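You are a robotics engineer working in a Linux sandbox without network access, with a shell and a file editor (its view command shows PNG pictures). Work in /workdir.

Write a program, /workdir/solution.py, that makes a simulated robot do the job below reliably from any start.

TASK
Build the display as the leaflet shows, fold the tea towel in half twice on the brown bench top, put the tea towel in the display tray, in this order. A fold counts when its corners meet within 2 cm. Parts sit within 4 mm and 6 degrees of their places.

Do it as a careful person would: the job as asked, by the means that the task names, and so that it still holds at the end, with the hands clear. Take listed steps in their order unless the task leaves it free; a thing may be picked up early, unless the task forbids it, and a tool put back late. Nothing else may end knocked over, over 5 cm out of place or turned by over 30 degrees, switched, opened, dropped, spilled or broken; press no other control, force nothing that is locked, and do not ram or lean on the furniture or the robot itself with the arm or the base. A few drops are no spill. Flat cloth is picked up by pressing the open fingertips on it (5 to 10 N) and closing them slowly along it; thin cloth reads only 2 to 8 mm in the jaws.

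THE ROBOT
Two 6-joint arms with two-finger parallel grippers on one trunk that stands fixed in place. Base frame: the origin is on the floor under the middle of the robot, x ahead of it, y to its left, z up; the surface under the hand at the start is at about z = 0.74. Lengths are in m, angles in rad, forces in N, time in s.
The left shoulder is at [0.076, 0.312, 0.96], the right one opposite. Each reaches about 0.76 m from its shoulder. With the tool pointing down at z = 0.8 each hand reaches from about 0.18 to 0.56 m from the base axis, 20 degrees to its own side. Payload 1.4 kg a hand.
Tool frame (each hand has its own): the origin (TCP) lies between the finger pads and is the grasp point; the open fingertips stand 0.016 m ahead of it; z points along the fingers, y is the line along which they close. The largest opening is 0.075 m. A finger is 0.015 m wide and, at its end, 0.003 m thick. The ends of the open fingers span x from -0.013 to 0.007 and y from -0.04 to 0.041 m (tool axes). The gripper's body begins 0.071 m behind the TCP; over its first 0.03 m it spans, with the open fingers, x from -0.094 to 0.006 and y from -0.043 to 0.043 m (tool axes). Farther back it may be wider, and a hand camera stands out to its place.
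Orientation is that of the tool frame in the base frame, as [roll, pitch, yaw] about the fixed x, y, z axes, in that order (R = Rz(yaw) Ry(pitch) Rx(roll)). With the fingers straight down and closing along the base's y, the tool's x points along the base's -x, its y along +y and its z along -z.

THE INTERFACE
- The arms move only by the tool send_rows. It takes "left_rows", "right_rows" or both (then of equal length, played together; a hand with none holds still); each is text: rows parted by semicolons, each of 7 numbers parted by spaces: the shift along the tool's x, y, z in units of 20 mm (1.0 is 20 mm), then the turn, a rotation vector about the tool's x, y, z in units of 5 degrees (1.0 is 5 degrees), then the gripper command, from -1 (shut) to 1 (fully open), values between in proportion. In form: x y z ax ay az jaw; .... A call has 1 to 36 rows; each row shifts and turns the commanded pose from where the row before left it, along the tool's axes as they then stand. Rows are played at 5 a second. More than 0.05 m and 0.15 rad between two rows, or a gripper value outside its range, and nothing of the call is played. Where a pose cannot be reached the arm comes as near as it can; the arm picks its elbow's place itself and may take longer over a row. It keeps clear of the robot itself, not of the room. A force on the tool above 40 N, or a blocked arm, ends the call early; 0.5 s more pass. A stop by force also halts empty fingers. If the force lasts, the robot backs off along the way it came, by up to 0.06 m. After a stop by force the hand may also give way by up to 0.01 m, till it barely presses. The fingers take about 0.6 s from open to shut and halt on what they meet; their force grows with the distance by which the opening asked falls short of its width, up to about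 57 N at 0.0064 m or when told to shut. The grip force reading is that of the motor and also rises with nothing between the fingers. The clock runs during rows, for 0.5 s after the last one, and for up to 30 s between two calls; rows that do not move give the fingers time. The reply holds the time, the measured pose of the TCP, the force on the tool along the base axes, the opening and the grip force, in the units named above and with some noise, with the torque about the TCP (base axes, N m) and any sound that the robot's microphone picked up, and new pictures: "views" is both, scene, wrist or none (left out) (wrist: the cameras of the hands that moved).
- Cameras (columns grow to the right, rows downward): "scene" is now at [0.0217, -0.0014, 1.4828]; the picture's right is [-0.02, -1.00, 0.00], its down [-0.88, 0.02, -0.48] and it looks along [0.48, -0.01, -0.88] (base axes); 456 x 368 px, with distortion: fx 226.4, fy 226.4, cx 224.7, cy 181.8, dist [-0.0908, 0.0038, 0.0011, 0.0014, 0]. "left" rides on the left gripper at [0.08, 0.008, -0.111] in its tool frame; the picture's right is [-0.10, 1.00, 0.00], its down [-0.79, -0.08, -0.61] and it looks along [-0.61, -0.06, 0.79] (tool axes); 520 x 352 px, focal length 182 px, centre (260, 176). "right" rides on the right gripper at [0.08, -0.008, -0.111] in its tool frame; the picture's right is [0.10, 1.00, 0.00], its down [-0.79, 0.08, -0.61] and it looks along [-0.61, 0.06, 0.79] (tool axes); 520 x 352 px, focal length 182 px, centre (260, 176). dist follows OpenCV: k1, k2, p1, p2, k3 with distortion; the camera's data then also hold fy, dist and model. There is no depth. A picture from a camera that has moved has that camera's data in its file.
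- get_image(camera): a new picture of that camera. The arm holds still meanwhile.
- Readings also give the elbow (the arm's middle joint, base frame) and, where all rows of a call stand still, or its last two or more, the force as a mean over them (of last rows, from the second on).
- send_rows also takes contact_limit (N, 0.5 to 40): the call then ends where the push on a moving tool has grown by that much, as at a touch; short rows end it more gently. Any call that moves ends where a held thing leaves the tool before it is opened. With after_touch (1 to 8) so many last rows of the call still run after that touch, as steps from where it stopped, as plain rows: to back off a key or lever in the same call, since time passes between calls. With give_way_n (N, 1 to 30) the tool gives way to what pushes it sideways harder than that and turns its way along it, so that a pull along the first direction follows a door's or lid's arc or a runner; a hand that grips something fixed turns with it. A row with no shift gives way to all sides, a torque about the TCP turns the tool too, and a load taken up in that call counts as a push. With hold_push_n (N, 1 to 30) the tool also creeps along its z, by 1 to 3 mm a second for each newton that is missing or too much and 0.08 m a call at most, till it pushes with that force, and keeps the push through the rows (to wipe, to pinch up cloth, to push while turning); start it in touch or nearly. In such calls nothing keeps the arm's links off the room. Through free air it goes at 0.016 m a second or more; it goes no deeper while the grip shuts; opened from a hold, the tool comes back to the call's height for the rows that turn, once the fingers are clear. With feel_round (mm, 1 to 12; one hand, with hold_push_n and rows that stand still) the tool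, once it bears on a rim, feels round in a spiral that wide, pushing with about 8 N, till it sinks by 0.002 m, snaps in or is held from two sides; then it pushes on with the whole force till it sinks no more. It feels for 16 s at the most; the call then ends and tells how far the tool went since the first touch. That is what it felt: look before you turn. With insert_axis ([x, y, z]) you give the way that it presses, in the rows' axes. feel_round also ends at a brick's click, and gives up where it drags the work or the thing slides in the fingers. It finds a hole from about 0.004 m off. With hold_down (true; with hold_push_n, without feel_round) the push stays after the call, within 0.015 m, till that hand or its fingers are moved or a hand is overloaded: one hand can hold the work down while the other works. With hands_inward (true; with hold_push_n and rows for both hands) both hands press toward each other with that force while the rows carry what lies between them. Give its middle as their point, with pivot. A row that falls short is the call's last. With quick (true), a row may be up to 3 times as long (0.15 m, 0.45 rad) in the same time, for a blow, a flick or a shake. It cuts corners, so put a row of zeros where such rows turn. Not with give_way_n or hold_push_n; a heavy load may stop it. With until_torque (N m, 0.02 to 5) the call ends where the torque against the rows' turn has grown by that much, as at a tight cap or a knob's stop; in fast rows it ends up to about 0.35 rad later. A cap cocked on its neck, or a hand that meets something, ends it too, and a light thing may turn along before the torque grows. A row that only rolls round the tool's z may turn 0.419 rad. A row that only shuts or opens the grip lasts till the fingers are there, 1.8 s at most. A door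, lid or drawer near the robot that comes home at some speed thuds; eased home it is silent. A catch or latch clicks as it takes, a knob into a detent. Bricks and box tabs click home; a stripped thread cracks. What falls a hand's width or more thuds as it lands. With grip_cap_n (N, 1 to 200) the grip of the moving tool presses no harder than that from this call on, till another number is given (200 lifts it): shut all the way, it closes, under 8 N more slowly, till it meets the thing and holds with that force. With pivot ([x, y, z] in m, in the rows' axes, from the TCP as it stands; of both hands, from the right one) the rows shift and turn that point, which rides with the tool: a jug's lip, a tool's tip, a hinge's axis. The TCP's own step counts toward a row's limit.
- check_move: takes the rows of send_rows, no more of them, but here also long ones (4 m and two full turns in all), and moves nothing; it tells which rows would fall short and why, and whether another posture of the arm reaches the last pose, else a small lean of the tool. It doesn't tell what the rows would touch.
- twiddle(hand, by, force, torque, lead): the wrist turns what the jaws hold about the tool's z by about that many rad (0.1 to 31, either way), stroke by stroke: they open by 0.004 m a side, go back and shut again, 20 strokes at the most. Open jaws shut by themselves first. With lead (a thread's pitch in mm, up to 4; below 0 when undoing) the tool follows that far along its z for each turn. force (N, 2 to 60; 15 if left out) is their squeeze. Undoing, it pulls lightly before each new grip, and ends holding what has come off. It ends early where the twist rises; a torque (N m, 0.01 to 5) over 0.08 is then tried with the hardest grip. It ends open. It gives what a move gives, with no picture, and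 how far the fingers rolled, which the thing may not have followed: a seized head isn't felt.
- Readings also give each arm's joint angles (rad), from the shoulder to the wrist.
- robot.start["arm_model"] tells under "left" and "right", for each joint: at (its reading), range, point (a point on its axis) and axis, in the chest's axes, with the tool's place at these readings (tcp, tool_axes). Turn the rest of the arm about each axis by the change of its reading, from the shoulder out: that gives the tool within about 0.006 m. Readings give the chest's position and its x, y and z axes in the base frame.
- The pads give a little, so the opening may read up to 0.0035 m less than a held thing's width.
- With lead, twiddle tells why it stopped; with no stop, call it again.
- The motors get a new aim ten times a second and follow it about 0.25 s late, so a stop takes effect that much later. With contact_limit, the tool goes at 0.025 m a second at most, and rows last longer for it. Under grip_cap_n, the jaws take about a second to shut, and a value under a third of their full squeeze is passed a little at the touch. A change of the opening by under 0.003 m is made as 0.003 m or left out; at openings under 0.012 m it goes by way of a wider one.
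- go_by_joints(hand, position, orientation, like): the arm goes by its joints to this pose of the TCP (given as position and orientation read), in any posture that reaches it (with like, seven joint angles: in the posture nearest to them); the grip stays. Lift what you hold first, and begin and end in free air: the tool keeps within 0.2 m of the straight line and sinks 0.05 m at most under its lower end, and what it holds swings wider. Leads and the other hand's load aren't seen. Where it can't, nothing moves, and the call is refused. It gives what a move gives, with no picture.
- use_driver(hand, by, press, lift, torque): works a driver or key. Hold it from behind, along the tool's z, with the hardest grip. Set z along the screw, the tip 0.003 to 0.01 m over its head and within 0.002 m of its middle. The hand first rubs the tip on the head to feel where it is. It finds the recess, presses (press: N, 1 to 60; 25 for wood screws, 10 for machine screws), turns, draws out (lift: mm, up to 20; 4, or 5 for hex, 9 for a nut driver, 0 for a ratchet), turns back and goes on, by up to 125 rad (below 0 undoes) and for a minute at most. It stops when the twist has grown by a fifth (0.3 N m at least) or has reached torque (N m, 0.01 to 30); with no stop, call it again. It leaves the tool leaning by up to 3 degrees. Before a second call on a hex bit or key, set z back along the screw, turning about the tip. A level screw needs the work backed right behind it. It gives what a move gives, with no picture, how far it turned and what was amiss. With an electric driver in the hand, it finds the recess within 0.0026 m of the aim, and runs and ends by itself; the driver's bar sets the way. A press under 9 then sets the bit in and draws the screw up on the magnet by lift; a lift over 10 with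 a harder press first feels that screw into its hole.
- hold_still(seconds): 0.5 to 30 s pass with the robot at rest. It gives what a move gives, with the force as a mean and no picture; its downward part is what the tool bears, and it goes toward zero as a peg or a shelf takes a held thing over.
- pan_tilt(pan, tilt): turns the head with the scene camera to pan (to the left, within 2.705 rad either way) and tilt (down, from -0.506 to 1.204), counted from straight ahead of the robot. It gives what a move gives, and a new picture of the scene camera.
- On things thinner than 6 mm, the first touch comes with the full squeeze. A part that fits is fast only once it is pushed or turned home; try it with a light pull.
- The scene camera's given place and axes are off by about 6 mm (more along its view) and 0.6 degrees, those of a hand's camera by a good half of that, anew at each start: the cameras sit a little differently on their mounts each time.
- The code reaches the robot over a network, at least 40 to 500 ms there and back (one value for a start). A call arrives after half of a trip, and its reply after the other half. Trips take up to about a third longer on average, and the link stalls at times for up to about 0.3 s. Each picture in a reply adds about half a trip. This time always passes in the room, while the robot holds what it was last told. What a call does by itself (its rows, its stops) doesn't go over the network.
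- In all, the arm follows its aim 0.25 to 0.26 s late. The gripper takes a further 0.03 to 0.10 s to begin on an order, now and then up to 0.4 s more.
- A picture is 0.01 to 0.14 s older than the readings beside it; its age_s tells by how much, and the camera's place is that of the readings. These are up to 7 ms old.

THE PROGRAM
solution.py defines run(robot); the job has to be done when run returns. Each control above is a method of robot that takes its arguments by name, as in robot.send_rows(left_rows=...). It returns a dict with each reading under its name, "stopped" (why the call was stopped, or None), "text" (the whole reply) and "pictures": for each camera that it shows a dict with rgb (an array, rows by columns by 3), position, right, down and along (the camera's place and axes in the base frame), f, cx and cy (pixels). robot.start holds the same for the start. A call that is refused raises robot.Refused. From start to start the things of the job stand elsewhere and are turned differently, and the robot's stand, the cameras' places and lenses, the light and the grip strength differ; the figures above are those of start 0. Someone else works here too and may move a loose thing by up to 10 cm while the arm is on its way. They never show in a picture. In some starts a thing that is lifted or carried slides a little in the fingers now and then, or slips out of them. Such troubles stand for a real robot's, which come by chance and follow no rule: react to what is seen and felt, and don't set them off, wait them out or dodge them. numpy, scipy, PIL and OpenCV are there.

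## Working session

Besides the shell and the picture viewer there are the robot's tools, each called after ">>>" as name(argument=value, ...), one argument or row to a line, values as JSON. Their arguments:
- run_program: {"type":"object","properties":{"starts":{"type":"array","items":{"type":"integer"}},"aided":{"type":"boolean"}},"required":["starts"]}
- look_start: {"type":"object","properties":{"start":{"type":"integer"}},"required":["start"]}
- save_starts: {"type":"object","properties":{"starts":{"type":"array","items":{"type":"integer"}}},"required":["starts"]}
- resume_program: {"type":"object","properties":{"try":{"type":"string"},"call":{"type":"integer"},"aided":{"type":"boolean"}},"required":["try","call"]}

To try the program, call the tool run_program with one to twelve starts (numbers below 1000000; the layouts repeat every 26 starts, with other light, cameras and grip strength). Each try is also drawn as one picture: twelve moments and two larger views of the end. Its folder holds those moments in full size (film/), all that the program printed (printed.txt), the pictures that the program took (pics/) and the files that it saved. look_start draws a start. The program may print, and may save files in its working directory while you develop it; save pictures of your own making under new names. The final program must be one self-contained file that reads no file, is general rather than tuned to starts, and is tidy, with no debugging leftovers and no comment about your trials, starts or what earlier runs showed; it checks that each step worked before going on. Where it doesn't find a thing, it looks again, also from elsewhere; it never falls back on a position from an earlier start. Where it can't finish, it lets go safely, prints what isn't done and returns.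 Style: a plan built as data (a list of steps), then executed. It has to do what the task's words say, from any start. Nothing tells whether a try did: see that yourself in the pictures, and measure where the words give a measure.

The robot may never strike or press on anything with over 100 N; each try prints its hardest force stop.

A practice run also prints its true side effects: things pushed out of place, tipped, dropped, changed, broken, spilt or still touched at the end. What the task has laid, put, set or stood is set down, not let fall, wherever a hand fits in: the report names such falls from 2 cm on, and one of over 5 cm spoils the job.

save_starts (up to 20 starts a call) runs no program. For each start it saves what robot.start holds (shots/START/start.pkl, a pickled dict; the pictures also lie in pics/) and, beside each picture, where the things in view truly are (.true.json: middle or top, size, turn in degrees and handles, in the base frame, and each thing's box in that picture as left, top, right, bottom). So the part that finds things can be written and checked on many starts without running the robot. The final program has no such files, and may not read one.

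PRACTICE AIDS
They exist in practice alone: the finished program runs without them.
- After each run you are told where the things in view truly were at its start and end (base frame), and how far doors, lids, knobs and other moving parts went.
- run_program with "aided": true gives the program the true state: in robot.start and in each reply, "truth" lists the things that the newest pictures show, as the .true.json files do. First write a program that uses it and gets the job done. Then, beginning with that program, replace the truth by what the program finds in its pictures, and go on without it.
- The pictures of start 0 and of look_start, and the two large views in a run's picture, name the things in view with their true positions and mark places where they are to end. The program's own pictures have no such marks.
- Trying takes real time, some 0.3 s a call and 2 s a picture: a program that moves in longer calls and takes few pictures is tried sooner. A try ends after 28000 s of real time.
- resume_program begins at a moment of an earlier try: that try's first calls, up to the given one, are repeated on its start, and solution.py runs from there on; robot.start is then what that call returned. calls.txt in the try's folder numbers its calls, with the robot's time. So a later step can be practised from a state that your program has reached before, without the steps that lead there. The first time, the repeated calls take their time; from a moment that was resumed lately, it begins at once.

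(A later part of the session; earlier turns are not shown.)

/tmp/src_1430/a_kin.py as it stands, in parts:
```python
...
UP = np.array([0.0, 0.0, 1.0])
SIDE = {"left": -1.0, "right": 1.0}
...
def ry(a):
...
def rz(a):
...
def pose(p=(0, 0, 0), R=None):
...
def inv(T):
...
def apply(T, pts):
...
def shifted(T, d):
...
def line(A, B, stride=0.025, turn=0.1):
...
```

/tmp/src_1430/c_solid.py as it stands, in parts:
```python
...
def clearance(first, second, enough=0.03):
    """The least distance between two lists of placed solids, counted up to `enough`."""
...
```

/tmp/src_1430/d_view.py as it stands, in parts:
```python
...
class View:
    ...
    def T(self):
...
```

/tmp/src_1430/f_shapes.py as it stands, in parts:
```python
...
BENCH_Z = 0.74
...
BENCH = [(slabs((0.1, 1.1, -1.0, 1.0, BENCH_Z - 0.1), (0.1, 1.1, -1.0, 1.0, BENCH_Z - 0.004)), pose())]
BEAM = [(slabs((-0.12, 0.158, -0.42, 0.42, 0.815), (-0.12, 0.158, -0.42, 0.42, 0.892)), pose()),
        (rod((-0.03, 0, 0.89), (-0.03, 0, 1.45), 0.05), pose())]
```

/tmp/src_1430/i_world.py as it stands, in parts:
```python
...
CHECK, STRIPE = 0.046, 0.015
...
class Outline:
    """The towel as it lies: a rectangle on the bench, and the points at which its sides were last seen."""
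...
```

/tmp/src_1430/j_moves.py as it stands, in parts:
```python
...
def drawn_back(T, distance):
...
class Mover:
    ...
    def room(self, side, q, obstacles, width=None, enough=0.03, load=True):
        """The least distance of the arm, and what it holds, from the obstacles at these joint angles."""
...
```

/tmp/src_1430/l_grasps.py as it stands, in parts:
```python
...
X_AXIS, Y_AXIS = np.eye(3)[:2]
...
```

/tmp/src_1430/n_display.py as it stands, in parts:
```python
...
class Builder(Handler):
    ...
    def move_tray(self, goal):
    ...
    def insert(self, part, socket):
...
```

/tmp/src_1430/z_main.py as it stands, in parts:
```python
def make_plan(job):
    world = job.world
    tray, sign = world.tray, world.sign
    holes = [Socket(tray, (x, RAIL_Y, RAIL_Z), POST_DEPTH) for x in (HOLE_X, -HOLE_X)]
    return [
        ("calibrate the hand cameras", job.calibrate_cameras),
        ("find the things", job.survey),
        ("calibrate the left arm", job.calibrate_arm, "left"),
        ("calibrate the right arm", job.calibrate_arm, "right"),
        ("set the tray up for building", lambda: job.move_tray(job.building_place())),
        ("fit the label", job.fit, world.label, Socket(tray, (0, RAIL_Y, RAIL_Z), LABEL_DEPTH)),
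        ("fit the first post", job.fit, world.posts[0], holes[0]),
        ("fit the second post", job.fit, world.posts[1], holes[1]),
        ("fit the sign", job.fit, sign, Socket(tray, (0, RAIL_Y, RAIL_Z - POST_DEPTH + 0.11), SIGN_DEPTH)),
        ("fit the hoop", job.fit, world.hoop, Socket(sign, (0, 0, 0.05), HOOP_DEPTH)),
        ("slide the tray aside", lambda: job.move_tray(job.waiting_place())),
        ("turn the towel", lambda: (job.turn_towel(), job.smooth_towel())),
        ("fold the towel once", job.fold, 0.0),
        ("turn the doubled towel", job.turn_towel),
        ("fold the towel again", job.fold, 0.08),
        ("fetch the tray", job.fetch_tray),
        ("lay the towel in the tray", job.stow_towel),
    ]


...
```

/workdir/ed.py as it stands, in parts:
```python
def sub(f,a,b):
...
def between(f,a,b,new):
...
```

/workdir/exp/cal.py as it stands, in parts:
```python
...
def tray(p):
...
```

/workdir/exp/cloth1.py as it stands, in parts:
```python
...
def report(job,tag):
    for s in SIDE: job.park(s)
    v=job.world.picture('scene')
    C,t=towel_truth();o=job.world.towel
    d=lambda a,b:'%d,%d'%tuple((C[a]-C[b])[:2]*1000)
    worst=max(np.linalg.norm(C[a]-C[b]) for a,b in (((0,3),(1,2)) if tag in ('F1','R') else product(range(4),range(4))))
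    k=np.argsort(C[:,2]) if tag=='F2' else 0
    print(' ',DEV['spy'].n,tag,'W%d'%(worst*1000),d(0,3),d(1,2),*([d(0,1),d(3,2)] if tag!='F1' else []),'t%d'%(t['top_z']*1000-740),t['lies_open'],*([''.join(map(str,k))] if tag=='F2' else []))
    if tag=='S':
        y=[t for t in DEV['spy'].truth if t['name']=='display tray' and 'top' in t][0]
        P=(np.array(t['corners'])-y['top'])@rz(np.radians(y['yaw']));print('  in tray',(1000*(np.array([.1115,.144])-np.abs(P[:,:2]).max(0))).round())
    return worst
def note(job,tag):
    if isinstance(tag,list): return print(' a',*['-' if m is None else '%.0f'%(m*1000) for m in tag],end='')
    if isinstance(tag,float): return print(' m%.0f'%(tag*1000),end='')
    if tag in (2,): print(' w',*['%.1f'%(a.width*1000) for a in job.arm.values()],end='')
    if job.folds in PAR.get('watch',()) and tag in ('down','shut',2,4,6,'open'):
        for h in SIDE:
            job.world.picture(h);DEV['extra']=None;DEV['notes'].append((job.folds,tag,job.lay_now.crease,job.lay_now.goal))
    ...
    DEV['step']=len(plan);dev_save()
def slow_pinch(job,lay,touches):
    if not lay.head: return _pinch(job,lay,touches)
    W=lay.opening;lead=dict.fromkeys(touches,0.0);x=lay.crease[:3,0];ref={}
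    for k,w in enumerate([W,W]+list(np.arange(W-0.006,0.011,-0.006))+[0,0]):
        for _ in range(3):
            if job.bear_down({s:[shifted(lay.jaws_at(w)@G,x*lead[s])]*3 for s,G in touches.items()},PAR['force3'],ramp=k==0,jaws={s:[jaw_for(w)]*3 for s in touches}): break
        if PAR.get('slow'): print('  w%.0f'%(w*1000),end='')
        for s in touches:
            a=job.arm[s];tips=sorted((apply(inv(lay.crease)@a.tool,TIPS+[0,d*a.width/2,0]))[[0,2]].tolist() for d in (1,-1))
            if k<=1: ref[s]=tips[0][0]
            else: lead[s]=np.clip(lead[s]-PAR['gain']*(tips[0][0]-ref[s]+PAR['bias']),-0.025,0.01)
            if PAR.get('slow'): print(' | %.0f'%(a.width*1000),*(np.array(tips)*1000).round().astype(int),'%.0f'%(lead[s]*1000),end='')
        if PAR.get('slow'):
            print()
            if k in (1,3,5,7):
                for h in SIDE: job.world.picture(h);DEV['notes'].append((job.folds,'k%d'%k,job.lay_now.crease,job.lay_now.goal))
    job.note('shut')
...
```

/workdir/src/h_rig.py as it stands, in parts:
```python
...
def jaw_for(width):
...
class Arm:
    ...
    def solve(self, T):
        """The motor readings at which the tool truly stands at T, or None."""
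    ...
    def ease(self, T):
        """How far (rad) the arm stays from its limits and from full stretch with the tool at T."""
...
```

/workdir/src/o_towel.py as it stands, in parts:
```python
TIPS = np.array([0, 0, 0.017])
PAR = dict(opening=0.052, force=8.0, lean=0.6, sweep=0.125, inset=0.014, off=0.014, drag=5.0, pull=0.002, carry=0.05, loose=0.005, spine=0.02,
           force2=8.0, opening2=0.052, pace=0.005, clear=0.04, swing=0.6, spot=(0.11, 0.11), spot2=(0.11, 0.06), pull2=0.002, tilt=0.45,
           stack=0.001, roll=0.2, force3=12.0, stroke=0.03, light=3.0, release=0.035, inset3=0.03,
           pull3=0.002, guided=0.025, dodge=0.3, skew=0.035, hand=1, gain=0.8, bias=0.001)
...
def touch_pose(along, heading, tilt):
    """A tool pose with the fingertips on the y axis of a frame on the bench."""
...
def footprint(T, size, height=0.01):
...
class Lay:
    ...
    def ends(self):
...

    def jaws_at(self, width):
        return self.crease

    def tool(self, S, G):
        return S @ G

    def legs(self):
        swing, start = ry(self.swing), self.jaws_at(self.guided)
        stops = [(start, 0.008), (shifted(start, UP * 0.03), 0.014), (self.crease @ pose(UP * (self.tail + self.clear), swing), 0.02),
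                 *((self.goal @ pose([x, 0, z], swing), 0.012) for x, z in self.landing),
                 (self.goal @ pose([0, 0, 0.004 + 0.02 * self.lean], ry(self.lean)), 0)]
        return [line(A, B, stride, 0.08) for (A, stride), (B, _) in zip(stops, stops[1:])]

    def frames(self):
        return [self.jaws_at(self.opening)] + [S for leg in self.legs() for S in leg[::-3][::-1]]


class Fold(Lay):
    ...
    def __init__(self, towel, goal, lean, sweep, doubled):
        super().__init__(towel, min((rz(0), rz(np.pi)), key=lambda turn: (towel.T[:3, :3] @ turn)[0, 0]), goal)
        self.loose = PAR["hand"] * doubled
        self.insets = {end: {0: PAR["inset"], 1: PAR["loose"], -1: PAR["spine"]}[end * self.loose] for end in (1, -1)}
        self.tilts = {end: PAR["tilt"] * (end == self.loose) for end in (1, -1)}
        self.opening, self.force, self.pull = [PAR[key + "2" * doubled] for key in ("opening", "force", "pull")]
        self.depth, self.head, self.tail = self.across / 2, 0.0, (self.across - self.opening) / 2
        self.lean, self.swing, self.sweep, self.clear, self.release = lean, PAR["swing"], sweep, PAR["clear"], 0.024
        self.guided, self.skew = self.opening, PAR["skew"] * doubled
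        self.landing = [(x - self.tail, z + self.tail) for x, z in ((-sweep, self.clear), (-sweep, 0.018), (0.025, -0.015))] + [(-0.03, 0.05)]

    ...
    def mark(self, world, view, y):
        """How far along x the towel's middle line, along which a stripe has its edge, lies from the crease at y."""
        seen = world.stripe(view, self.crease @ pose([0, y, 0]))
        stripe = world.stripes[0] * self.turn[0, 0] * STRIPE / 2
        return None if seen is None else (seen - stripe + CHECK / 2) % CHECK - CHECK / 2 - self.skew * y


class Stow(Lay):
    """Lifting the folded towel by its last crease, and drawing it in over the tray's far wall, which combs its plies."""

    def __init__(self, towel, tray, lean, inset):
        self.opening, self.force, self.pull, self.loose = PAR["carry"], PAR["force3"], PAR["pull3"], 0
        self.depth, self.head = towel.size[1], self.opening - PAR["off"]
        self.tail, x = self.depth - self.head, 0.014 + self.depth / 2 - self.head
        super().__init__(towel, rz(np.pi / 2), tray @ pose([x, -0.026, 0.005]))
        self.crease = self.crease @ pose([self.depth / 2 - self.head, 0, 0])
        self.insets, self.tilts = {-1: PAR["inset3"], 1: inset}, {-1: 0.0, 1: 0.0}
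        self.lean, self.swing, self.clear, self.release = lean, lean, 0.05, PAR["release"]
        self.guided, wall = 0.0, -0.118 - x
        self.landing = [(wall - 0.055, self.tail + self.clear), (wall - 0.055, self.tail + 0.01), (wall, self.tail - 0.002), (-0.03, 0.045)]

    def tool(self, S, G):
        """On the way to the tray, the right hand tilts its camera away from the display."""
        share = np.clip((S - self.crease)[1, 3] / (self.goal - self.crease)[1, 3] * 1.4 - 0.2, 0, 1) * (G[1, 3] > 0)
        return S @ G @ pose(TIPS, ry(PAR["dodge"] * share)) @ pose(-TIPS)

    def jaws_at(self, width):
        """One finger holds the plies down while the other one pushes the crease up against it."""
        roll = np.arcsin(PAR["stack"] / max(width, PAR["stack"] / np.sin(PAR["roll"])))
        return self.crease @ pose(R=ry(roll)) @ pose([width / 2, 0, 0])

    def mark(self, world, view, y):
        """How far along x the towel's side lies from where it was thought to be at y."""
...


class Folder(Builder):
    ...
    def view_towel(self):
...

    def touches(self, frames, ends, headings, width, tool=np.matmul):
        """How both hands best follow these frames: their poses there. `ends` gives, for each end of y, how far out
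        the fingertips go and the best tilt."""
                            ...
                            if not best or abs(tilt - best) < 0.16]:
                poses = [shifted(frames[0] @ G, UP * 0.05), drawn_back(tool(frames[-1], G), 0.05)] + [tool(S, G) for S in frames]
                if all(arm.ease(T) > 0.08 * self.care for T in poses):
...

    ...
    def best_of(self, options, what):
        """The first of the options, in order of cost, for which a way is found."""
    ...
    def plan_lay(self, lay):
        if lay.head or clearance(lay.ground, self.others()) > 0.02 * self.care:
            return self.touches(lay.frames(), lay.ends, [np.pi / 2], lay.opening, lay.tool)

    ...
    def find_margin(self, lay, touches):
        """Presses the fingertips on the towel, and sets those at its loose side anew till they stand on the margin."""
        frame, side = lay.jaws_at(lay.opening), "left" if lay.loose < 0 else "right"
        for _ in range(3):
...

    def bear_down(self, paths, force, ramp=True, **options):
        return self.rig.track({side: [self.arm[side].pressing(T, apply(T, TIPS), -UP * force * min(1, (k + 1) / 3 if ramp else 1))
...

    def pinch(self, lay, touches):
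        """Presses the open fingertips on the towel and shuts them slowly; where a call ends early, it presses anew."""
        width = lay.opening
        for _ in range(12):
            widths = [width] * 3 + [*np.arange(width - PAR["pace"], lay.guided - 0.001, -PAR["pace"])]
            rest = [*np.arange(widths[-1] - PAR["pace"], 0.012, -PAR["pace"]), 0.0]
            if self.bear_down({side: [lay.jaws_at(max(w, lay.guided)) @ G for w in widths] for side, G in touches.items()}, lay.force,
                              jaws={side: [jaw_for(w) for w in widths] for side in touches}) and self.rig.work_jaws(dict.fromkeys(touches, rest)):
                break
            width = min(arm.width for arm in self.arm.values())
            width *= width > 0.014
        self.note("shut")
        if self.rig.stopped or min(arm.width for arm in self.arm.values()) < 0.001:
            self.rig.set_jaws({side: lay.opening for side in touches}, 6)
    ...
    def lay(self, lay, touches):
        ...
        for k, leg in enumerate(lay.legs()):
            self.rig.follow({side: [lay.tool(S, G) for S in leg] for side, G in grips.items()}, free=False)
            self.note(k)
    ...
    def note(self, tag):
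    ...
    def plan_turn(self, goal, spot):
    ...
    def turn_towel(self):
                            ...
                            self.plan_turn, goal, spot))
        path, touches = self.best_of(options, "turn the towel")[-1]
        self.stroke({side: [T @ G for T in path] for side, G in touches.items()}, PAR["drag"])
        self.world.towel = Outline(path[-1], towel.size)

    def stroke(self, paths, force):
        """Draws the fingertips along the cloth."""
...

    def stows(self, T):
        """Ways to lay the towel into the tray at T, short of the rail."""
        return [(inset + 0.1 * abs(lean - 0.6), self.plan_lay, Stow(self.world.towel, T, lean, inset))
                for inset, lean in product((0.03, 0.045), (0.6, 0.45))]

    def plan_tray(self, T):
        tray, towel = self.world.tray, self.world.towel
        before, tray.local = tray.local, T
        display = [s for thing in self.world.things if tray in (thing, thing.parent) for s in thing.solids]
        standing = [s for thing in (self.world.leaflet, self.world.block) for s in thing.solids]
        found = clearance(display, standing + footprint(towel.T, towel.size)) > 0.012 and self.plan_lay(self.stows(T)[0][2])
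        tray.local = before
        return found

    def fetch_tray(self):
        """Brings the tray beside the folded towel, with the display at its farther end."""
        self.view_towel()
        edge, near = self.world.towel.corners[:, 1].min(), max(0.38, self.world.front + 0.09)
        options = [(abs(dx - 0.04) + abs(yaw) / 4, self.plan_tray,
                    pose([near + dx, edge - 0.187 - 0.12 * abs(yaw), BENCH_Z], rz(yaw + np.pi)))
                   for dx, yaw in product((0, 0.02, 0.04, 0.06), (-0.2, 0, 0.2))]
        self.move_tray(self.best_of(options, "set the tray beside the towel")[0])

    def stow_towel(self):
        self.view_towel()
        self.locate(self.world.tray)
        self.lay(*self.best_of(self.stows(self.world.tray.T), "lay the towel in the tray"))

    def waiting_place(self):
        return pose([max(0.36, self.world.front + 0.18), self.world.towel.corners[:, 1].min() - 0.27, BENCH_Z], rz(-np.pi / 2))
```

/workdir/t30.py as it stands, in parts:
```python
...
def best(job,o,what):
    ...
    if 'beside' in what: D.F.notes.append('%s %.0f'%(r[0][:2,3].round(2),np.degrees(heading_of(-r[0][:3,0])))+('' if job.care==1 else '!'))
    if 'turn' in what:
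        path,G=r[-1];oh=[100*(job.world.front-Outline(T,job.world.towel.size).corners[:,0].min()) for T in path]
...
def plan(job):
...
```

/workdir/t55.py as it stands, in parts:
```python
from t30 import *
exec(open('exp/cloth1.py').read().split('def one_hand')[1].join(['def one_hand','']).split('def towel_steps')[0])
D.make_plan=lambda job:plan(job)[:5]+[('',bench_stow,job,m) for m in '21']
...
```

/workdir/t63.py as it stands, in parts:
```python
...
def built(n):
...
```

View /workdir/v/a.png

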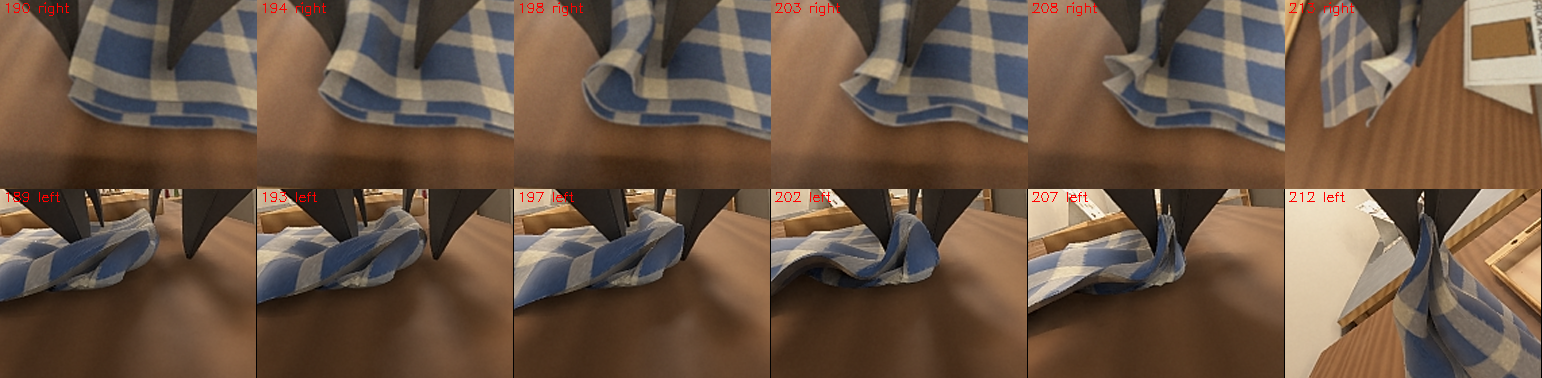

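```bash
cd /workdir && cat src/n_display.py src/j_moves.py
```

```text
LABEL_DEPTH, POST_DEPTH, SIGN_DEPTH, HOOP_DEPTH = 0.014, 0.022, 0.02, 0.018
WATCH_VIEWS = [(heading, tilt, aside) for heading in (-0.9, -0.6, -0.3, 0, 0.3, 0.6) for tilt in (1.1, 0.9, 0.7)
               for aside in (-0.5, 0, 0.5)]


# Ways into a tight socket. A part leans so that one corner dips in, slides to the socket's wall and is stood up
# against that. Each way gives that corner and where it first touches (mm along and across), then its stages: the
# lean along and across and the twist (degrees), and the force along, across and up (N).
PEG_WAY = ((0, 6), (0, -4), [(0, 20, 0, 0, 3, -2), (0, 20, 0, 0, 2, -3), (0, 0, 0, 0, 1.2, -3.5)])
WAYS = {
    POST: PEG_WAY,
    HOOP: PEG_WAY,
    SIGN: ((0, 6), (0, 4), [(0, 20, 0, 0, -2.5, -2), (0, 20, 0, 1.5, -1.2, -2), (0, 20, 0, -1.5, -1.2, -2),
                            (0, 0, 0, 0, -1, -4)]),
    LABEL: ((35, 6), (-4, -4), [(7, 20, 3, 3, 2.5, -2), (7, 20, 3, 3, 0.6, -2), (0, 20, 3, 1.5, 0.3, -2.5),
                                (0, 20, 0, 0, 2, -2), (0, 0, 0, 0, 1.2, -4)]),
}


class Socket:
    """The place of a part: its pose on the thing that takes it, and how deep it goes in there."""

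    def __init__(self, host, point, depth):
        self.host, self.local, self.depth = host, pose(np.array(point) - UP * depth), depth
        self.misses = 0

    @property
    def T(self):
        return self.host.T @ self.local


class Entry:
    """One way of a part into its socket: its turn there, and the directions along and across."""

    def __init__(self, socket, shape, turn, along, across):
        self.socket, self.turn, self.axes = socket, pose(R=rz(turn)), np.array([along, across, UP])
        corner, start, stages = WAYS[shape]
        self.corner, self.start = np.array(corner) @ self.axes[:2] / 1000, np.array([*start, 0.0])
        self.leans, self.forces = np.hsplit(np.array(stages, float), 2)

    @property
    def seat(self):
        return self.socket.T @ self.turn

    def pose(self, lean, at):
        """The part's pose at this lean, with its corner so many mm from the socket's mouth."""
        place = self.corner + UP * self.socket.depth + at @ self.axes / 1000
        R = rot(np.cross(*self.axes[:2]) * np.radians(lean[2])) @ rot(np.cross(UP, np.radians(lean) @ self.axes))
        return self.socket.T @ pose(place, R) @ pose(-self.corner) @ self.turn

    def over(self, height):
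        return self.pose(self.leans[0], self.start + UP * height)

    def holds(self, T):
        """Whether a part at T sits in the socket."""
        off = inv(self.seat) @ T
        return np.hypot(*off[:2, 3]) < 0.009 and off[2, 3] < 0.004 and off[2, 2] > np.cos(0.14)

    def reached(self, T):
        """Where the corner is, with the part at T."""
        place = apply(inv(self.socket.T) @ T @ inv(self.turn), self.corner)
        return self.axes @ (place - self.corner - UP * self.socket.depth) * 1000


class Builder(Handler):
    """Moves the tray and fits the parts of the display."""

    def tray_path(self, goal):
        """Poses that slide the tray toward a goal, swerving round the towel and the leaflet."""
        world = self.world
        outlines = [world.towel.corners] + [world.leaflet.corners] * world.leaflet.known
        return slide_path(on_bench(world.tray.T), goal, TRAY.corners, outlines, 0.02)

    def move_tray(self, goal):
        tray, arm = self.world.tray, self.arm["right"]
        for _ in range(4):
            self.locate(tray)
            path = self.tray_path(goal)
            distance, angle = gap(tray.T, path[-1])
            if distance < 0.02 and angle < 0.1:
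                return
            for count in (len(path), len(path) * 2 // 3, len(path) // 3):
                poses = [tray.T] + path[:count][::-3]
                rated = [(min(min(arm.ease(T @ g.T) for T in poses), 0.3) - 0.3 * g.cost, g) for g in TRAY_GRASPS]
                grasp = next((g for ease, g in sorted(rated, key=lambda entry: -entry[0])
                              if ease > 0.03 and self.can_hold("right", tray, g, tray.T, 0.008)), None)
                if grasp:
                    self.drag_tray(grasp, goal, count / len(path))
                    break
        raise Trouble("the tray does not get to its place")

    def drag_tray(self, grasp, goal, share):
        tray, arm = self.world.tray, self.arm["right"]
        self.come_to("right", tray, grasp)
        self.rig.set_jaws({"right": 0.0}, rows=5)
        path, G = self.tray_path(goal), inv(on_bench(tray.T)) @ arm.tool
        if arm.width > 0.002:
            self.rig.follow({"right": [T @ G for T in path[:round(len(path) * share)]]}, free=False)
            tray.put(None, on_bench(arm.tool @ inv(G)), STANDING, STANDING)
        self.let_go("right", grasp.opening, 0.07)
        self.look("right", [tray])

    def building_place(self):
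        towel = self.world.towel.corners
        return pose([max(0.36, towel[:, 0].min() + 0.09), towel[:, 1].min() - 0.06 - RAIL_Y, BENCH_Z])

    def entries(self, part, grasp, socket):
        """The entries by which the right hand can bring a part into its socket with this grasp, the best first."""
        arm, count = self.arm["right"], 24 if part.shape is POST else 2
        obstacles = self.obstacles("right", [part], other_arm=False)

        def awkward(turn):
            T = socket.T @ pose(R=rz(turn)) @ grasp.T
            return -arm.comfort(T) - 0.25 * T[1, 2]

        for turn in sorted(np.arange(count) * 2 * np.pi / count, key=awkward)[:8]:
            if not self.can_hold("right", part, grasp, socket.T @ pose(R=rz(turn)), 0.003, True):
                continue
            if part.shape in (POST, HOOP):
                closing = unit(rz(turn) @ grasp.T[:3, 1] * (1, 1, 0))
                ways = [(np.cross(closing, UP), s * closing) for s in (1, -1)]
            else:
                ways = [(a * X_AXIS, b * Y_AXIS) for a in (1, -1) for b in (1, -1)]
            entries = [Entry(socket, part.shape, turn, *axes) for axes in ways]
            for entry in sorted(entries, key=lambda e: (e.over(0) @ grasp.T)[2, 2] - arm.comfort(e.over(0) @ grasp.T)):
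                tools = [entry.pose(lean, -UP * 5) @ grasp.T for lean in np.unique(entry.leans, axis=0)]
                if self.can_lift("right", entry.over(0) @ grasp.T, 0.025) and all(
                        self.fits("right", T, obstacles, 0.004, width=grasp.width, load=False) for T in tools):
                    yield entry

    def holds(self, part, T):
        """The ways in which a part can be picked up from T."""
        sides = [side for side, s in SIDE.items() if s * T[1, 3] < 0.16 or self.care < 0.3]
        holds = [(side, g) for side in sides for g in GRASPS[part.shape]
                 if self.can_lift(side, T @ g.aim, 0.035) and self.can_hold(side, part, g, T)]
        return sorted(holds, key=lambda hold: hold[1].cost - 2 * min(0.25, self.arm[hold[0]].ease(T @ hold[1].aim)))

    def relay_places(self, part, rest):
        """Free poses between the arms at which a part can be set down and taken up again."""
        near = self.world.towel.corners[:, 0].min() + 0.02 + 0.3 * np.ptp(part.shape.corners, axis=0).max()
        others = [s for thing in self.world.things if thing is not part for s in thing.solids]
        for yaw in np.radians([0, 180, 25, -25, 155, 205, 55, -55, 125, 235, 90, 270]):
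            for dx, y in ((0, 0), (0, 0.07), (0, -0.07), (0.06, 0)):
                T = pose([max(0.33, near) + dx, y, BENCH_Z + 0.001], rz(yaw)) @ rest
                if clearance(placed(part.shape.solids, T), others) >= 0.03:
                    yield T

    def way_on(self, part, holds, socket):
        """The best of these holds for getting a part to its socket, and the move that follows it; or None."""
        fitting = cache(lambda grasp: any(self.entries(part, grasp, socket)))
        for side, grasp in holds:
            if side == "right" and (grasp.cost < 0.3 or part.shape in (POST, HOOP)) and fitting(grasp):
                return side, grasp, (self.insert, part, socket)
        if part.shape in (LABEL, SIGN):
            finals = [g for g in GRASPS[part.shape] if g.cost < 0.3 and fitting(g)]
            places = [T for T in self.relay_places(part, pose()) if any(self.can_hold("right", part, g, T) for g in finals)]
            for side, grasp in holds:
                for T in places:
                    if self.can_hold(side, part, grasp, T, leaving=True) and self.can_lift(side, T @ grasp.T, 0.04):
                        return side, grasp, (self.set_down, side, part, T)
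        pairs = [(grasp, final) for side, grasp in holds if side == "left" for final in GRASPS[part.shape]
                 if final.cost < 1.3 and np.linalg.norm((grasp.T - final.T) @ (0, 0, PAD, 1)) > 0.012]
        for margin in (0.015, 0.007):
            for grasp, final in sorted(pairs, key=lambda pair: pair[0].cost + pair[1].cost):
                if fitting(final) and self.hands_clear(grasp, final, margin * max(self.care, 0.4)):
                    T = self.meeting(part, grasp, final)
                    if T is not None:
                        return "left", grasp, (self.hand_over, part, final, T)
        return None

    def fit(self, part, socket):
        """Brings a part from wherever it is into its socket."""
        for _ in range(14):
            side = self.holder(part)
            if not side:
                self.locate(part)
                if part.parent is socket.host:
                    return
            for self.care in (1.0, 0.5, 0.15):
                holds = [(side, Grasp(inv(part.local), self.arm[side].width))] if side else self.holds(part, part.T)
                way = self.way_on(part, holds, socket)
                if way:
                    break
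            else:
                raise Trouble(f"no way to get the {part.name} to its place")
            if side:
                way[2][0](*way[2][1:])
            else:
                self.pick(way[0], part, way[1])
        raise Trouble(f"the {part.name} does not get to its place")

    def watch_poses(self, part, entry):
        """Two poses from which the left camera sees a part over its socket from different sides, the better one last."""
        left, right = self.arm["left"], self.arm["right"]
        tool, mouth = entry.seat @ inv(part.local), entry.seat[:3, 3] + UP * entry.socket.depth
        busy = [s for P in (shifted(tool, UP * 0.03), tool, drawn_back(tool, 0.04))
                for s in right.solids(right.need(P), right.width + LOOSE)]
        fixed = right.solids(right.q, right.width) + [s for thing in self.world.things if thing is not part for s in thing.solids]
        edges = apply(part.T, part.shape.edges[:, :3])
        marks, rated = edges[edges[:, 2] < part.middle[2]], []
        obstacles, outward = self.obstacles("left") + busy, heading_of(mouth - arm_base("left"))
        for heading, tilt, aside in WATCH_VIEWS:
            poses = (viewpoint(mouth, distance, outward + heading, tilt, aside) for distance in np.arange(0.19, 0.44, 0.04))
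            P = next((P for P in poses if self.fits("left", P, obstacles, 0.03)), None)
            if P is None:
                continue
            eye = (P @ left.camera.local)[:3, 3]
            screens = [(s, Q, 0.002) for s, Q in fixed + fingers(P, OPENING)]
            sight = unit(mouth - eye)
            rated.append((0.3 * abs(sight @ right.tool[:3, 1]) + 0.8 * min(-sight[2], 0.45) - 0.1 * abs(aside)
                          - hidden(eye, marks, screens).mean() - 2 * np.linalg.norm(eye - mouth), sight, P))
        if not rated:
            raise Trouble(f"the left camera gets no view of the {part.name}'s place")
        best = max(rated, key=lambda view: view[0])
        other = max(rated, key=lambda view: view[0] + np.linalg.norm(np.cross(view[1], best[1])))
        return [other[2], best[2]][other is best:]

    def insert(self, part, socket):
        arm, world = self.arm["right"], self.world
        entries = list(islice(self.entries(part, Grasp(inv(part.local), arm.width), socket), 1 + socket.misses % 4))
        entry = entries[socket.misses % 4 % len(entries)]
        display = [thing for thing in world.things if world.tray in (thing, thing.parent)]
        self.make_way("left", socket.T[:3, 3])
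        self.open_hand("left")
        self.carry_to("right", part, entry.over(15))
        self.look("right", display)
        for P in self.watch_poses(part, entry):
            self.go("left", P)
            self.look("left", display + [part])
        self.look("right", display + [part])
        home = self.slide_in(part, entry)
        if home:
            world.tray.local = shifted(world.tray.T, (part.T - entry.seat)[:3, 3] * (0.7, 0.7, 0))
            self.rig.move("right", arm.tool, free=False)
        world.belief.forget(world.tray, STANDING / 3, 1.0)
        world.belief.forget(part, part.play / 3, 1.0)
        if not (home and part in self.look_twice(display + [part]) and entry.holds(part.T)):
            socket.misses += 1
            self.rig.move("right", shifted(arm.tool, UP * (0.015 - entry.reached(part.T)[2] / 1000)), 0.003, free=False)
            return
        if part.shape is HOOP:
            self.rig.move("right", pose(part.T[:3, 3], entry.seat[:3, :3]) @ inv(part.local), turn=0.02, free=False)
        part.put(socket.host, entry.seat, SEATED, SEATED)
        self.let_go("right", arm.width + LOOSE)
        if part not in self.look_twice(display + [part]):
            raise Trouble(f"the {part.name} has not stayed in its place")

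    def look_twice(self, things):
        return self.look("right", things) + self.look("left", things)

    def press(self, part, entry, stops):
        """Moves the part through leans, places of its corner and forces there. Returns where the corner gets to."""
        arm, path = self.arm["right"], []
        for lean, at, force in stops:
            T = entry.pose(lean, at)
            corner = apply(T @ inv(entry.turn), entry.corner)
            path.append(arm.pressing(T @ inv(part.local), corner, entry.socket.T[:3, :3] @ (force @ entry.axes)))
        self.rig.track({"right": path}, free=False)
        return entry.reached(part.T)

    def slide_in(self, part, entry):
        """Feels a part into its socket. Returns whether the hand has gone all the way."""
        lean, force, depth = entry.leans[0], -1.5 * UP, entry.socket.depth * 1000
        kept = np.array([part.shape is LABEL, 1, 1])
        self.rig.move("right", entry.over(6) @ inv(part.local), 0.005)
        self.rig.settle({"right": entry.over(6) @ inv(part.local)}, 0.0015, 2)
        at = self.press(part, entry, [(lean, entry.start + UP * z, force * (z < 0)) for z in (3, 0, -1)])
        for next_lean, next_force in zip(entry.leans, entry.forces):
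            count = 3 + int(np.abs(next_lean - lean).max() / 2.5)
            at = self.press(part, entry, [(lean + (next_lean - lean) * k / count, at * kept,
                                           force + (next_force - force) * min(1, k / 3)) for k in range(1, count + 1)])
            lean, force = next_lean, next_force
        for _ in range(4):
            if at[2] < 1 - depth or np.hypot(*at[:2]) > 12:
                break
            before, at = at, self.press(part, entry, [(lean, at * kept - UP * z, -4 * UP) for z in (1, 2, 3)])
            if at[2] > before[2] - 1.5:
                break
        return at[2] < 4 - depth


OTHER = {"left": "right", "right": "left"}
SIGHT = np.array([-np.sin(0.26), 0, np.cos(0.26)])
EYE = np.array([0.08, 0, -0.111])


def viewpoint(target, distance, heading, tilt, aside=0.0):
    """The tool pose at which the hand's camera sees a target just past the fingers, or to one side of them."""
    R = tool_axes(heading, tilt)
    return pose(target - R @ SIGHT * distance, rz(aside) @ R) @ pose(-EYE)


def drawn_back(T, distance):
    return T @ pose([0, 0, -distance])


def grow_trees(start, goal, passable):
    """Joint angles that lead from start to goal, found by growing a tree from each end; or None."""
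    rng, trees = np.random.default_rng(0), [[[start]], [[goal]]]
    low = np.maximum(np.minimum(start, goal) - 0.8, Q_LOW + (0.05, 0.05, 0.45, 0.05, 0.05, 0.05))
    high = np.minimum(np.maximum(start, goal) + 0.8, Q_HIGH - 0.05)

    def nearest(tree, q):
        return min(tree, key=lambda branch: np.linalg.norm((branch[-1] - q) * (3, 3, 2, 1, 1, 0.7)))

    for k in range(500):
        aim = rng.uniform(low, high)
        branch = nearest(trees[k % 2], aim)
        q = branch[-1] + (aim - branch[-1]) * rng.uniform(0.05, 0.5)
        if passable(branch[-1], q):
            trees[k % 2].append(branch + [q])
            other = nearest(trees[1 - k % 2], q)
            if passable(q, other[-1]):
                way, stops = (branch + [q] + other[::-1])[::1 - 2 * (k % 2)], [start]
                while len(way) > 1:
                    way = way[next((j for j in range(len(way) - 1, 1, -1) if passable(way[0], way[j])), 1):]
                    stops.append(way[0])
                return stops
    return None


class Mover:
    """Moves the arms through the room without touching what is known to be there."""

    def __init__(self, world):
        self.world, self.rig, self.arm = world, world.rig, world.arm
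        self.care = 1.0

    def held(self, side):
        return [thing for thing in self.world.things if thing.parent is self.arm[side].hand]

    def obstacles(self, side, ignore=(), other_arm=True):
        other, held = self.arm[OTHER[side]], self.held(side)
        things = [s for thing in self.world.things if thing not in ignore and thing not in held for s in thing.solids]
        return things + BENCH + BEAM + (other.solids(other.q, other.width) if other_arm else [])

    def room(self, side, q, obstacles, width=None, enough=0.03, load=True):
        """The least distance of the arm, and what it holds, from the obstacles at these joint angles."""
        arm = self.arm[side]
        solids = arm.solids(q, arm.width if width is None else width)
        held = [s for thing in self.held(side) if load for s in placed(thing.shape.solids, arm.tool_at(q) @ thing.local)]
        return min(clearance(solids[:-1] + held, obstacles, enough), clearance(solids[:-3] + held, solids[-1:], enough))

    def fits(self, side, T, obstacles, margin, ease=0.1, **options):
        """Whether a pose keeps its margins to obstacles and limits; both shrink with `care` when a plan is hard to find."""
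        arm, margin = self.arm[side], max(margin * self.care, 0.0005)
        return arm.ease(T) > ease * self.care and self.room(side, arm.solve(T), obstacles, enough=margin, **options) >= margin

    def within_reach(self, side, T):
        """The pose, drawn in toward the shoulder as far as needed."""
        inward = unit((arm_base(side) - T[:3, 3]) * (1, 1, 0))
        for _ in range(20):
            if self.arm[side].ease(T) > 0.1:
                break
            T = shifted(T, inward * 0.015)
        return T

    def route(self, side, T):
        """A clear way to a pose, as joint angles, or None."""
        arm, obstacles = self.arm[side], self.obstacles(side)
        ends, poses = [arm.q, arm.need(T)], [arm.tool, T]
        rooms = [self.room(side, q, obstacles) for q in ends]

        def steps(a, b):
            count = 1 + int(max(gap(arm.tool_at(a), arm.tool_at(b))[0] / 0.025, np.abs(b - a).max() / 0.1))
            return list(np.linspace(a, b, count + 1)[1:])

        def clear(q):
            away = [np.dot(gap(arm.tool_at(q), P), (1, 0.05)) for P in poses]
            need = min(margin, *(room - 0.003 + 12 * margin * d for room, d in zip(rooms, away)))
            return self.room(side, q, obstacles, enough=max(need, 0.001)) >= need

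        def passable(a, b):
            path = steps(a, b)
            return all(clear(q) for q in path[3::4] + path[1::4] + path[::2])

        for margin in (0.025, 0.012):
            stops = None
            for lifts in ((), (0.04, 0.04), (0.1, 0.03), (0.03, 0.1), (0.1, 0.1), (0.17, 0.17)):
                detour = [self.within_reach(side, shifted(P, UP * lift)) for P, lift in zip(poses, lifts)]
                if all(arm.ease(P) > 0.02 for P in detour):
                    way = [ends[0], *map(arm.solve, detour), ends[1]]
                    if all(map(passable, way, way[1:])):
                        stops = way
                        break
            stops = stops or grow_trees(*ends, passable)
            if stops:
                return [q for a, b in zip(stops, stops[1:]) for q in steps(a, b)]
        return None

    def go(self, side, T):
        """Goes to a pose through free air."""
        arm = self.arm[side]
        for _ in range(2):
            if not arm.aim_known:
                self.rig.resync(side)
            path = self.route(side, T)
            if path is None:
                raise Trouble(f"no clear way for the {side} arm")
            before = path[-2] if len(path) > 1 else arm.q
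            path[-1:] = [before + (path[-1] - before) * share for share in (0.6, 0.9, 1.0)]
            if not self.rig.track({side: path}):
                raise Trouble(f"the {side} arm was stopped: {self.rig.stopped}")
            if arm.aim_known:
                return
        raise Trouble(f"the {side} arm does not follow its aim")

    def park(self, side):
        """Takes a hand out to its own side, clear of the head's view."""
        self.go(side, pose([0.36, -0.56 * SIDE[side], 1.1], tool_axes(-0.35 * SIDE[side], 1.3)))

    def make_way(self, side, place):
        """Parks a hand that is near a place where the other one is to work."""
        if np.linalg.norm((self.arm[side].tool[:3, 3] - place)[:2]) < 0.35:
            self.park(side)

    def viewpoints(self, side, target, wishes, more_obstacles=()):
        """Clear poses near the wished (distance, heading from the shoulder's, tilt) that look at a target."""
        outward, obstacles = heading_of(target - arm_base(side)), self.obstacles(side) + list(more_obstacles)
        for distance, heading, tilt in wishes:
            for more in (0, 0.04, 0.08, 0.14):
                T = self.within_reach(side, viewpoint(target, distance + more, outward + heading, tilt + more))
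                if self.fits(side, T, obstacles, 0.03):
                    yield T
                    break
```

```bash
cd /workdir && cat > /tmp/e.py <<'E'
import sys;sys.path.insert(0,'/workdir')
from ed import *
f='src/o_towel.py'
between(f,'PAR = dict(','TILTS =','''PAR = dict(opening=0.052, force=8.0, lean=0.6, sweep=0.125, inset=0.014, off=0.01, drag=5.0, pull=0.002, carry=0.048, loose=0.005, spine=0.02,
           force2=8.0, opening2=0.052, pace=0.006, clear=0.04, swing=0.6, spot=(0.11, 0.11), spot2=(0.11, 0.06), pull2=0.002, tilt=0.45,
           stack=0.001, roll=0.2, force3=10.0, stroke=0.03, light=3.0, release=0.035, inset3=0.03, pull3=0.002,
           skew=-0.01, skew2=0.038, shift=0.0015, shift2=0.0, hand=1, gain=0.8, lift=0.048, gap=0.035)
''')
between(f,'    def tool(self, S, G):\n        return S @ G','    def frames(self):','''    def legs(self):
        swing, start = ry(self.swing), self.jaws_at(0.0)
        stops = [(start, 0.008), (shifted(start, UP * 0.03), 0.014), (self.crease @ pose(UP * self.lift, swing), 0.02),
                 *((self.goal @ pose([x, 0, z], swing), 0.012) for x, z in self.landing),
                 (self.goal @ pose([0, 0, 0.004 + 0.02 * self.lean], ry(self.lean)), 0)]
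        return [line(A, B, stride, 0.08) for (A, stride), (B, _) in zip(stops, stops[1:])]

''')
between(f,'        self.lean, self.swing, self.sweep, self.clear','    @property\n    def ground','''        self.lean, self.swing, self.sweep, self.lift, self.release = lean, PAR["swing"], sweep, self.tail + PAR["clear"], 0.024
        self.gain, self.skew, self.shift = 0.0, PAR["skew" + "2" * doubled], PAR["shift" + "2" * doubled]
        self.landing = [(-self.tail - sweep, self.lift), (-self.tail - sweep, self.tail + 0.018),
                        (0.025 - self.tail, self.tail - 0.015), (-0.03, 0.05)]

''')
sub(f,'- CHECK / 2 - self.skew * y','- CHECK / 2 - self.skew * y - self.shift')
between(f,'    """Lifting the folded towel by its last crease, and','    def jaws_at(self, width):\n        """One','''    """Lifting the folded towel's last crease just over the tray's far wall, and drawing the towel in after it."""

    def __init__(self, towel, tray, lean, inset):
        self.opening, self.force, self.pull, self.loose = PAR["carry"], PAR["force3"], PAR["pull3"], 0
        self.depth, self.head = towel.size[1], self.opening - PAR["off"]
        x = 0.004 + self.depth / 2 - self.head
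        super().__init__(towel, rz(np.pi / 2), tray @ pose([x, -0.018, 0.005]))
        self.crease = self.crease @ pose([self.depth / 2 - self.head, 0, 0])
        self.insets, self.tilts = {-1: PAR["inset3"], 1: inset}, {-1: 0.0, 1: 0.0}
        self.lean, self.swing, self.lift, self.release, self.gain = lean, lean, PAR["lift"], PAR["release"], PAR["gain"]
        self.landing = [(-0.12 - x, self.lift - 0.005), (-0.08 - x, self.lift - 0.005), (-0.02, 0.022)]

''')
sub(f,'def touches(self, frames, ends, headings, width, tool=np.matmul):','def touches(self, frames, ends, headings, width):')
sub(f,'drawn_back(tool(frames[-1], G), 0.05)] + [tool(S, G) for S in frames]','drawn_back(frames[-1] @ G, 0.05)] + [S @ G for S in frames]')
sub(f,'lay.opening, lay.tool)','lay.opening)')
sub(f,'[lay.tool(S, G) for S in leg]','[S @ G for S in leg]')
between(f,'    def pinch(self, lay, touches):','        self.note("shut")','''    def pinch(self, lay, touches):
        """Presses the open fingertips on the towel and shuts them step by step, keeping the hands on their way."""
        self.bear_down({side: [lay.jaws_at(lay.opening) @ G] * 4 for side, G in touches.items()}, lay.force)

        def drift():
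            return np.array([apply(inv(lay.jaws_at(arm.width)) @ arm.tool, TIPS)[0] for arm in self.arm.values()])

        start, leads = drift(), np.zeros(2)
        for width in [*np.arange(lay.opening - PAR["pace"], 0.012, -PAR["pace"]), 0.0, 0.0]:
            paths = {side: [lay.jaws_at(width) @ shifted(touches[side], X_AXIS * lead)] * 2 for side, lead in zip(SIDE, leads)}
            any(self.bear_down(paths, lay.force, False, jaws=dict.fromkeys(SIDE, [jaw_for(width)])) for _ in range(3))
            leads = np.clip(leads - lay.gain * (drift() - start + 0.001), -0.02, 0.01)
''')
sub(f,'if self.rig.stopped or min(arm.width','if min(arm.width')
between(f,'    def stows(self, T):','    def stow_towel(self):','''    def stows(self, T):
        """Ways to draw the towel into the tray at T."""
        return [(inset + 0.1 * abs(lean - 0.45), self.plan_lay, Stow(self.world.towel, T, lean, inset))
                for inset, lean in product((0.035, 0.05), (0.45, 0.25))]

    def tray_before(self, towel):
        """The tray's pose with its far wall along the folded towel's crease, and the display at the right."""
        return towel @ pose(R=rz(np.pi / 2)) @ pose([self.world.towel.size[1] / 2 + PAR["gap"] + 0.1175, 0.018, 0])

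    def plan_tray(self, goal):
        """Whether the folded towel could be stowed from this place."""
        world = self.world
        before = world.tray.local, world.towel
        world.tray.local, world.towel = self.tray_before(goal), Outline(goal, world.towel.size)
        standing = [s for thing in (world.leaflet, world.block) for s in thing.solids]
        found = (clearance(world.tray.solids + footprint(goal, world.towel.size), standing) > 0.015
                 and any(plan(lay) for _, plan, lay in self.stows(world.tray.T)[::2]))
        world.tray.local, world.towel = before
        return found and self.plan_turn(goal, (0.075, 0.01))

    def push_towel_back(self):
        """Slides the folded towel away from the robot, to make room for the tray in front of it."""
        self.view_towel()
        towel = self.world.towel
        near = max(0.3, self.world.front + 0.06) + 0.1175 + PAR["gap"] + towel.size[1] / 2
        options = [(dx + abs(y) / 4, self.plan_tray, pose([near + dx, y, BENCH_Z], rz(np.pi / 2)))
                   for dx, y in product((0, 0.02, 0.04), (0, -0.04, 0.04, -0.08, 0.08))]
        self.slide_towel(*self.best_of(options, "make room for the tray")[-1])

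    def fetch_tray(self):
        self.view_towel()
        self.move_tray(self.tray_before(self.world.towel.T))

''')
sub(f,'''        path, touches = self.best_of(options, "turn the towel")[-1]
        self.stroke(''','''        self.slide_towel(*self.best_of(options, "turn the towel")[-1])

    def slide_towel(self, path, touches):
        self.stroke(''')
sub(f,'Outline(path[-1], towel.size)','Outline(path[-1], self.world.towel.size)')
sub(f,'def bear_down(self, paths, force, ramp=True, **options):','def bear_down(self, paths, force, ramp=True, **options):')
f='src/z_main.py'
sub(f,'job.fold, 0.08),','job.fold, 0.0),\n        ("push the folded towel back", job.push_towel_back),')
f='exp/cloth1.py'
between(f,'def slow_pinch(',None,'')
sub(f,"16:'S'","15:'P',17:'S'")
sub(f,"if tag!='F1' else []","if tag!='F1' else []")
sub(f,"('down','shut',2,4,6,'open')","PAR.get('tags',('down','shut',2,4,6,'open'))")
E
python3 /tmp/e.py; python3 mk.py "exp='cloth1',verbose=0,acts=''"; sed -i "s/if 'turn' in what:/if 'turn' in what or 'room' in what:/" t30.py;  time python3 t30.py 0 1 2 | cut -c1-300; sed -n '/^def slide_path/,/^$/p' src/*.py
```

```text
0 | d | l0 r0[0.43 0.  ] 180 oh10/5 j4 | [0.34 0.  ] -0 l17 r17 L0.6 s95 | l17 r0[0.43 0.  ] 0 oh1/-2 j1 | [0.34 0.  ] -0 l9 r26 L0.6 s125 | FAIL Trouble('no way to make room for the tray')best_of < best < push_towel_back < dry 33s
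1 | d | l43 r33[0.5 0. ] -180 oh12/8 j5 | [0.38 0.  ] -0 l26 r17 L0.6 s65 | l39 r17[0.5 0. ] 0 oh5/1 j0 | [0.38 0.  ] -0 l9 r26 L0.6 s125 | FAIL Trouble('no way to make room for the tray')best_of < best < push_towel_back < dry 5s
2 | d | l26 r17[0.43 0.  ] 180 oh10/5 j11 | [0.34 0.  ] -0 l17 r17 L0.6 s95 | l26 r0[0.43 0.  ] 0 oh1/-2 j7 | [0.34 0.  ] -0 l9 r26 L0.6 s125 | FAIL Trouble('no way to make room for the tray')best_of < best < push_towel_back < dry 19s
def slide_path(start, goal, corners, outlines, margin):
    """Poses that slide a body with these corners toward a goal, swerving round others as seen from above."""
    ways, path, shift = np.array([rz(angle)[0] for angle in np.radians(np.arange(0, 360, 3))]), [start], np.zeros(3)
    for k, T in enumerate(line(start, goal, 0.012, 0.06) + [goal] * 20):
        shift *= max(0, 1 - 0.007 / (np.linalg.norm(shift) + 1e-9))
        for outline in outlines * 2:
            needs = (outline @ ways.T).max(0) - ((apply(T, corners) + shift) @ ways.T).min(0) + min(margin, 0.005 * k)
            shift += ways[needs.argmin()] * max(0, needs.min())
        if sum(gap(path[-1], shifted(T, shift))) > 0.003:
            path.append(shifted(T, shift))
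    return path

real	0m59.029s
user	0m58.900s
sys	0m0.115s
```

```bash
cd /workdir && cat t63.py | head -20; cat > t69.py <<'E'
from t63 import *
job=built(0) if not isinstance(built(0),tuple) else built(0)[0];w=job.world
w.towel=Outline(pose([.35,0,BENCH_Z],rz(np.pi/2)),(0.232,0.158));job.care=1.0
tall=lambda:[s for t in w.things if t is not w.tray for s in t.solids]
for xt,y,lean in ((0.3,0,0.45),(0.3,0,0.25),(0.33,0,0.25),(0.3,-0.06,0.25),(0.3,0.06,0.25)):
    goal=pose([xt+.1175+.035+.079,y,BENCH_Z],rz(np.pi/2));w.towel=Outline(goal,w.towel.size);w.tray.local=job.tray_before(goal)
    L=Stow(w.towel,w.tray.T,lean,0.05);F=L.frames();print(xt,y,lean)
    for side,s in SIDE.items():
        arm=job.arm[side];out=L.ends[s][0];txt=''
        for tilt in (-0.4,-0.2,0,0.15,0.3,0.45,0.58,0.75):
            G=touch_pose(s*out,-s*np.pi/2,tilt);P=[shifted(F[0]@G,UP*.05),drawn_back(F[-1]@G,.05)]+[S@G for S in F]
            e=[arm.ease(T) for T in P]
            if min(e)<0: txt+=' %.2f:x%d'%(tilt,np.argmin(e));continue
            r=lambda o,wd:min(job.room(side,arm.solve(T),o,wd) for T in P)*1000
            txt+=' %.2f:e%.2f(%d) d%.0f b%.0f t%.0f'%(tilt,min(e),np.argmin(e),r(tall(),.048),r(BEAM,.048),r(w.tray.solids+BENCH,.016))
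        print(' ',side,txt)
E
python3 t69.py
```

```text
from t18 import *
def built(n):
    w,job=truth_world(n)
    for name,f,*a in make_plan(job):
        if name.startswith('fit'): a[0].put(a[1].host,a[1].T,SEATED,SEATED)
    return w,job
if __name__=='__main__':
  w,job=built(5);print(w.front)
  w.towel=Outline(pose([0.36,0.12,BENCH_Z],rz(np.pi/2)),(0.235,0.16))
  w.tray.put(None,pose([0.40,-0.17,BENCH_Z],rz(np.pi)),STANDING,STANDING)
  tall=[s for t in w.things if t is not w.tray for s in t.solids]+BEAM
  for lean in (0.6,0.3):
   PAR['lean3']=PAR['swing3']=lean
   goal=w.tray.T@pose([0.08-0.046,-0.028,0.005])
   lay=job.stow_lay(goal);fr=lay.frames()
   for side,s in SIDE.items():
    for out in (0.065,0.085,0.105):
      row=[]
      for tilt in (-0.4,-0.2,0,0.2,0.45):
        G=touch_pose(s*out,-s*np.pi/2,tilt);arm=job.arm[side];P=[S@G for S in fr]Traceback (most recent call last):
  File "/workdir/t69.py", line 2, in <module>
    job=built(0) if not isinstance(built(0),tuple) else built(0)[0];w=job.world
                                                                      ^^^^^^^^^
AttributeError: 'World' object has no attribute 'world'
```

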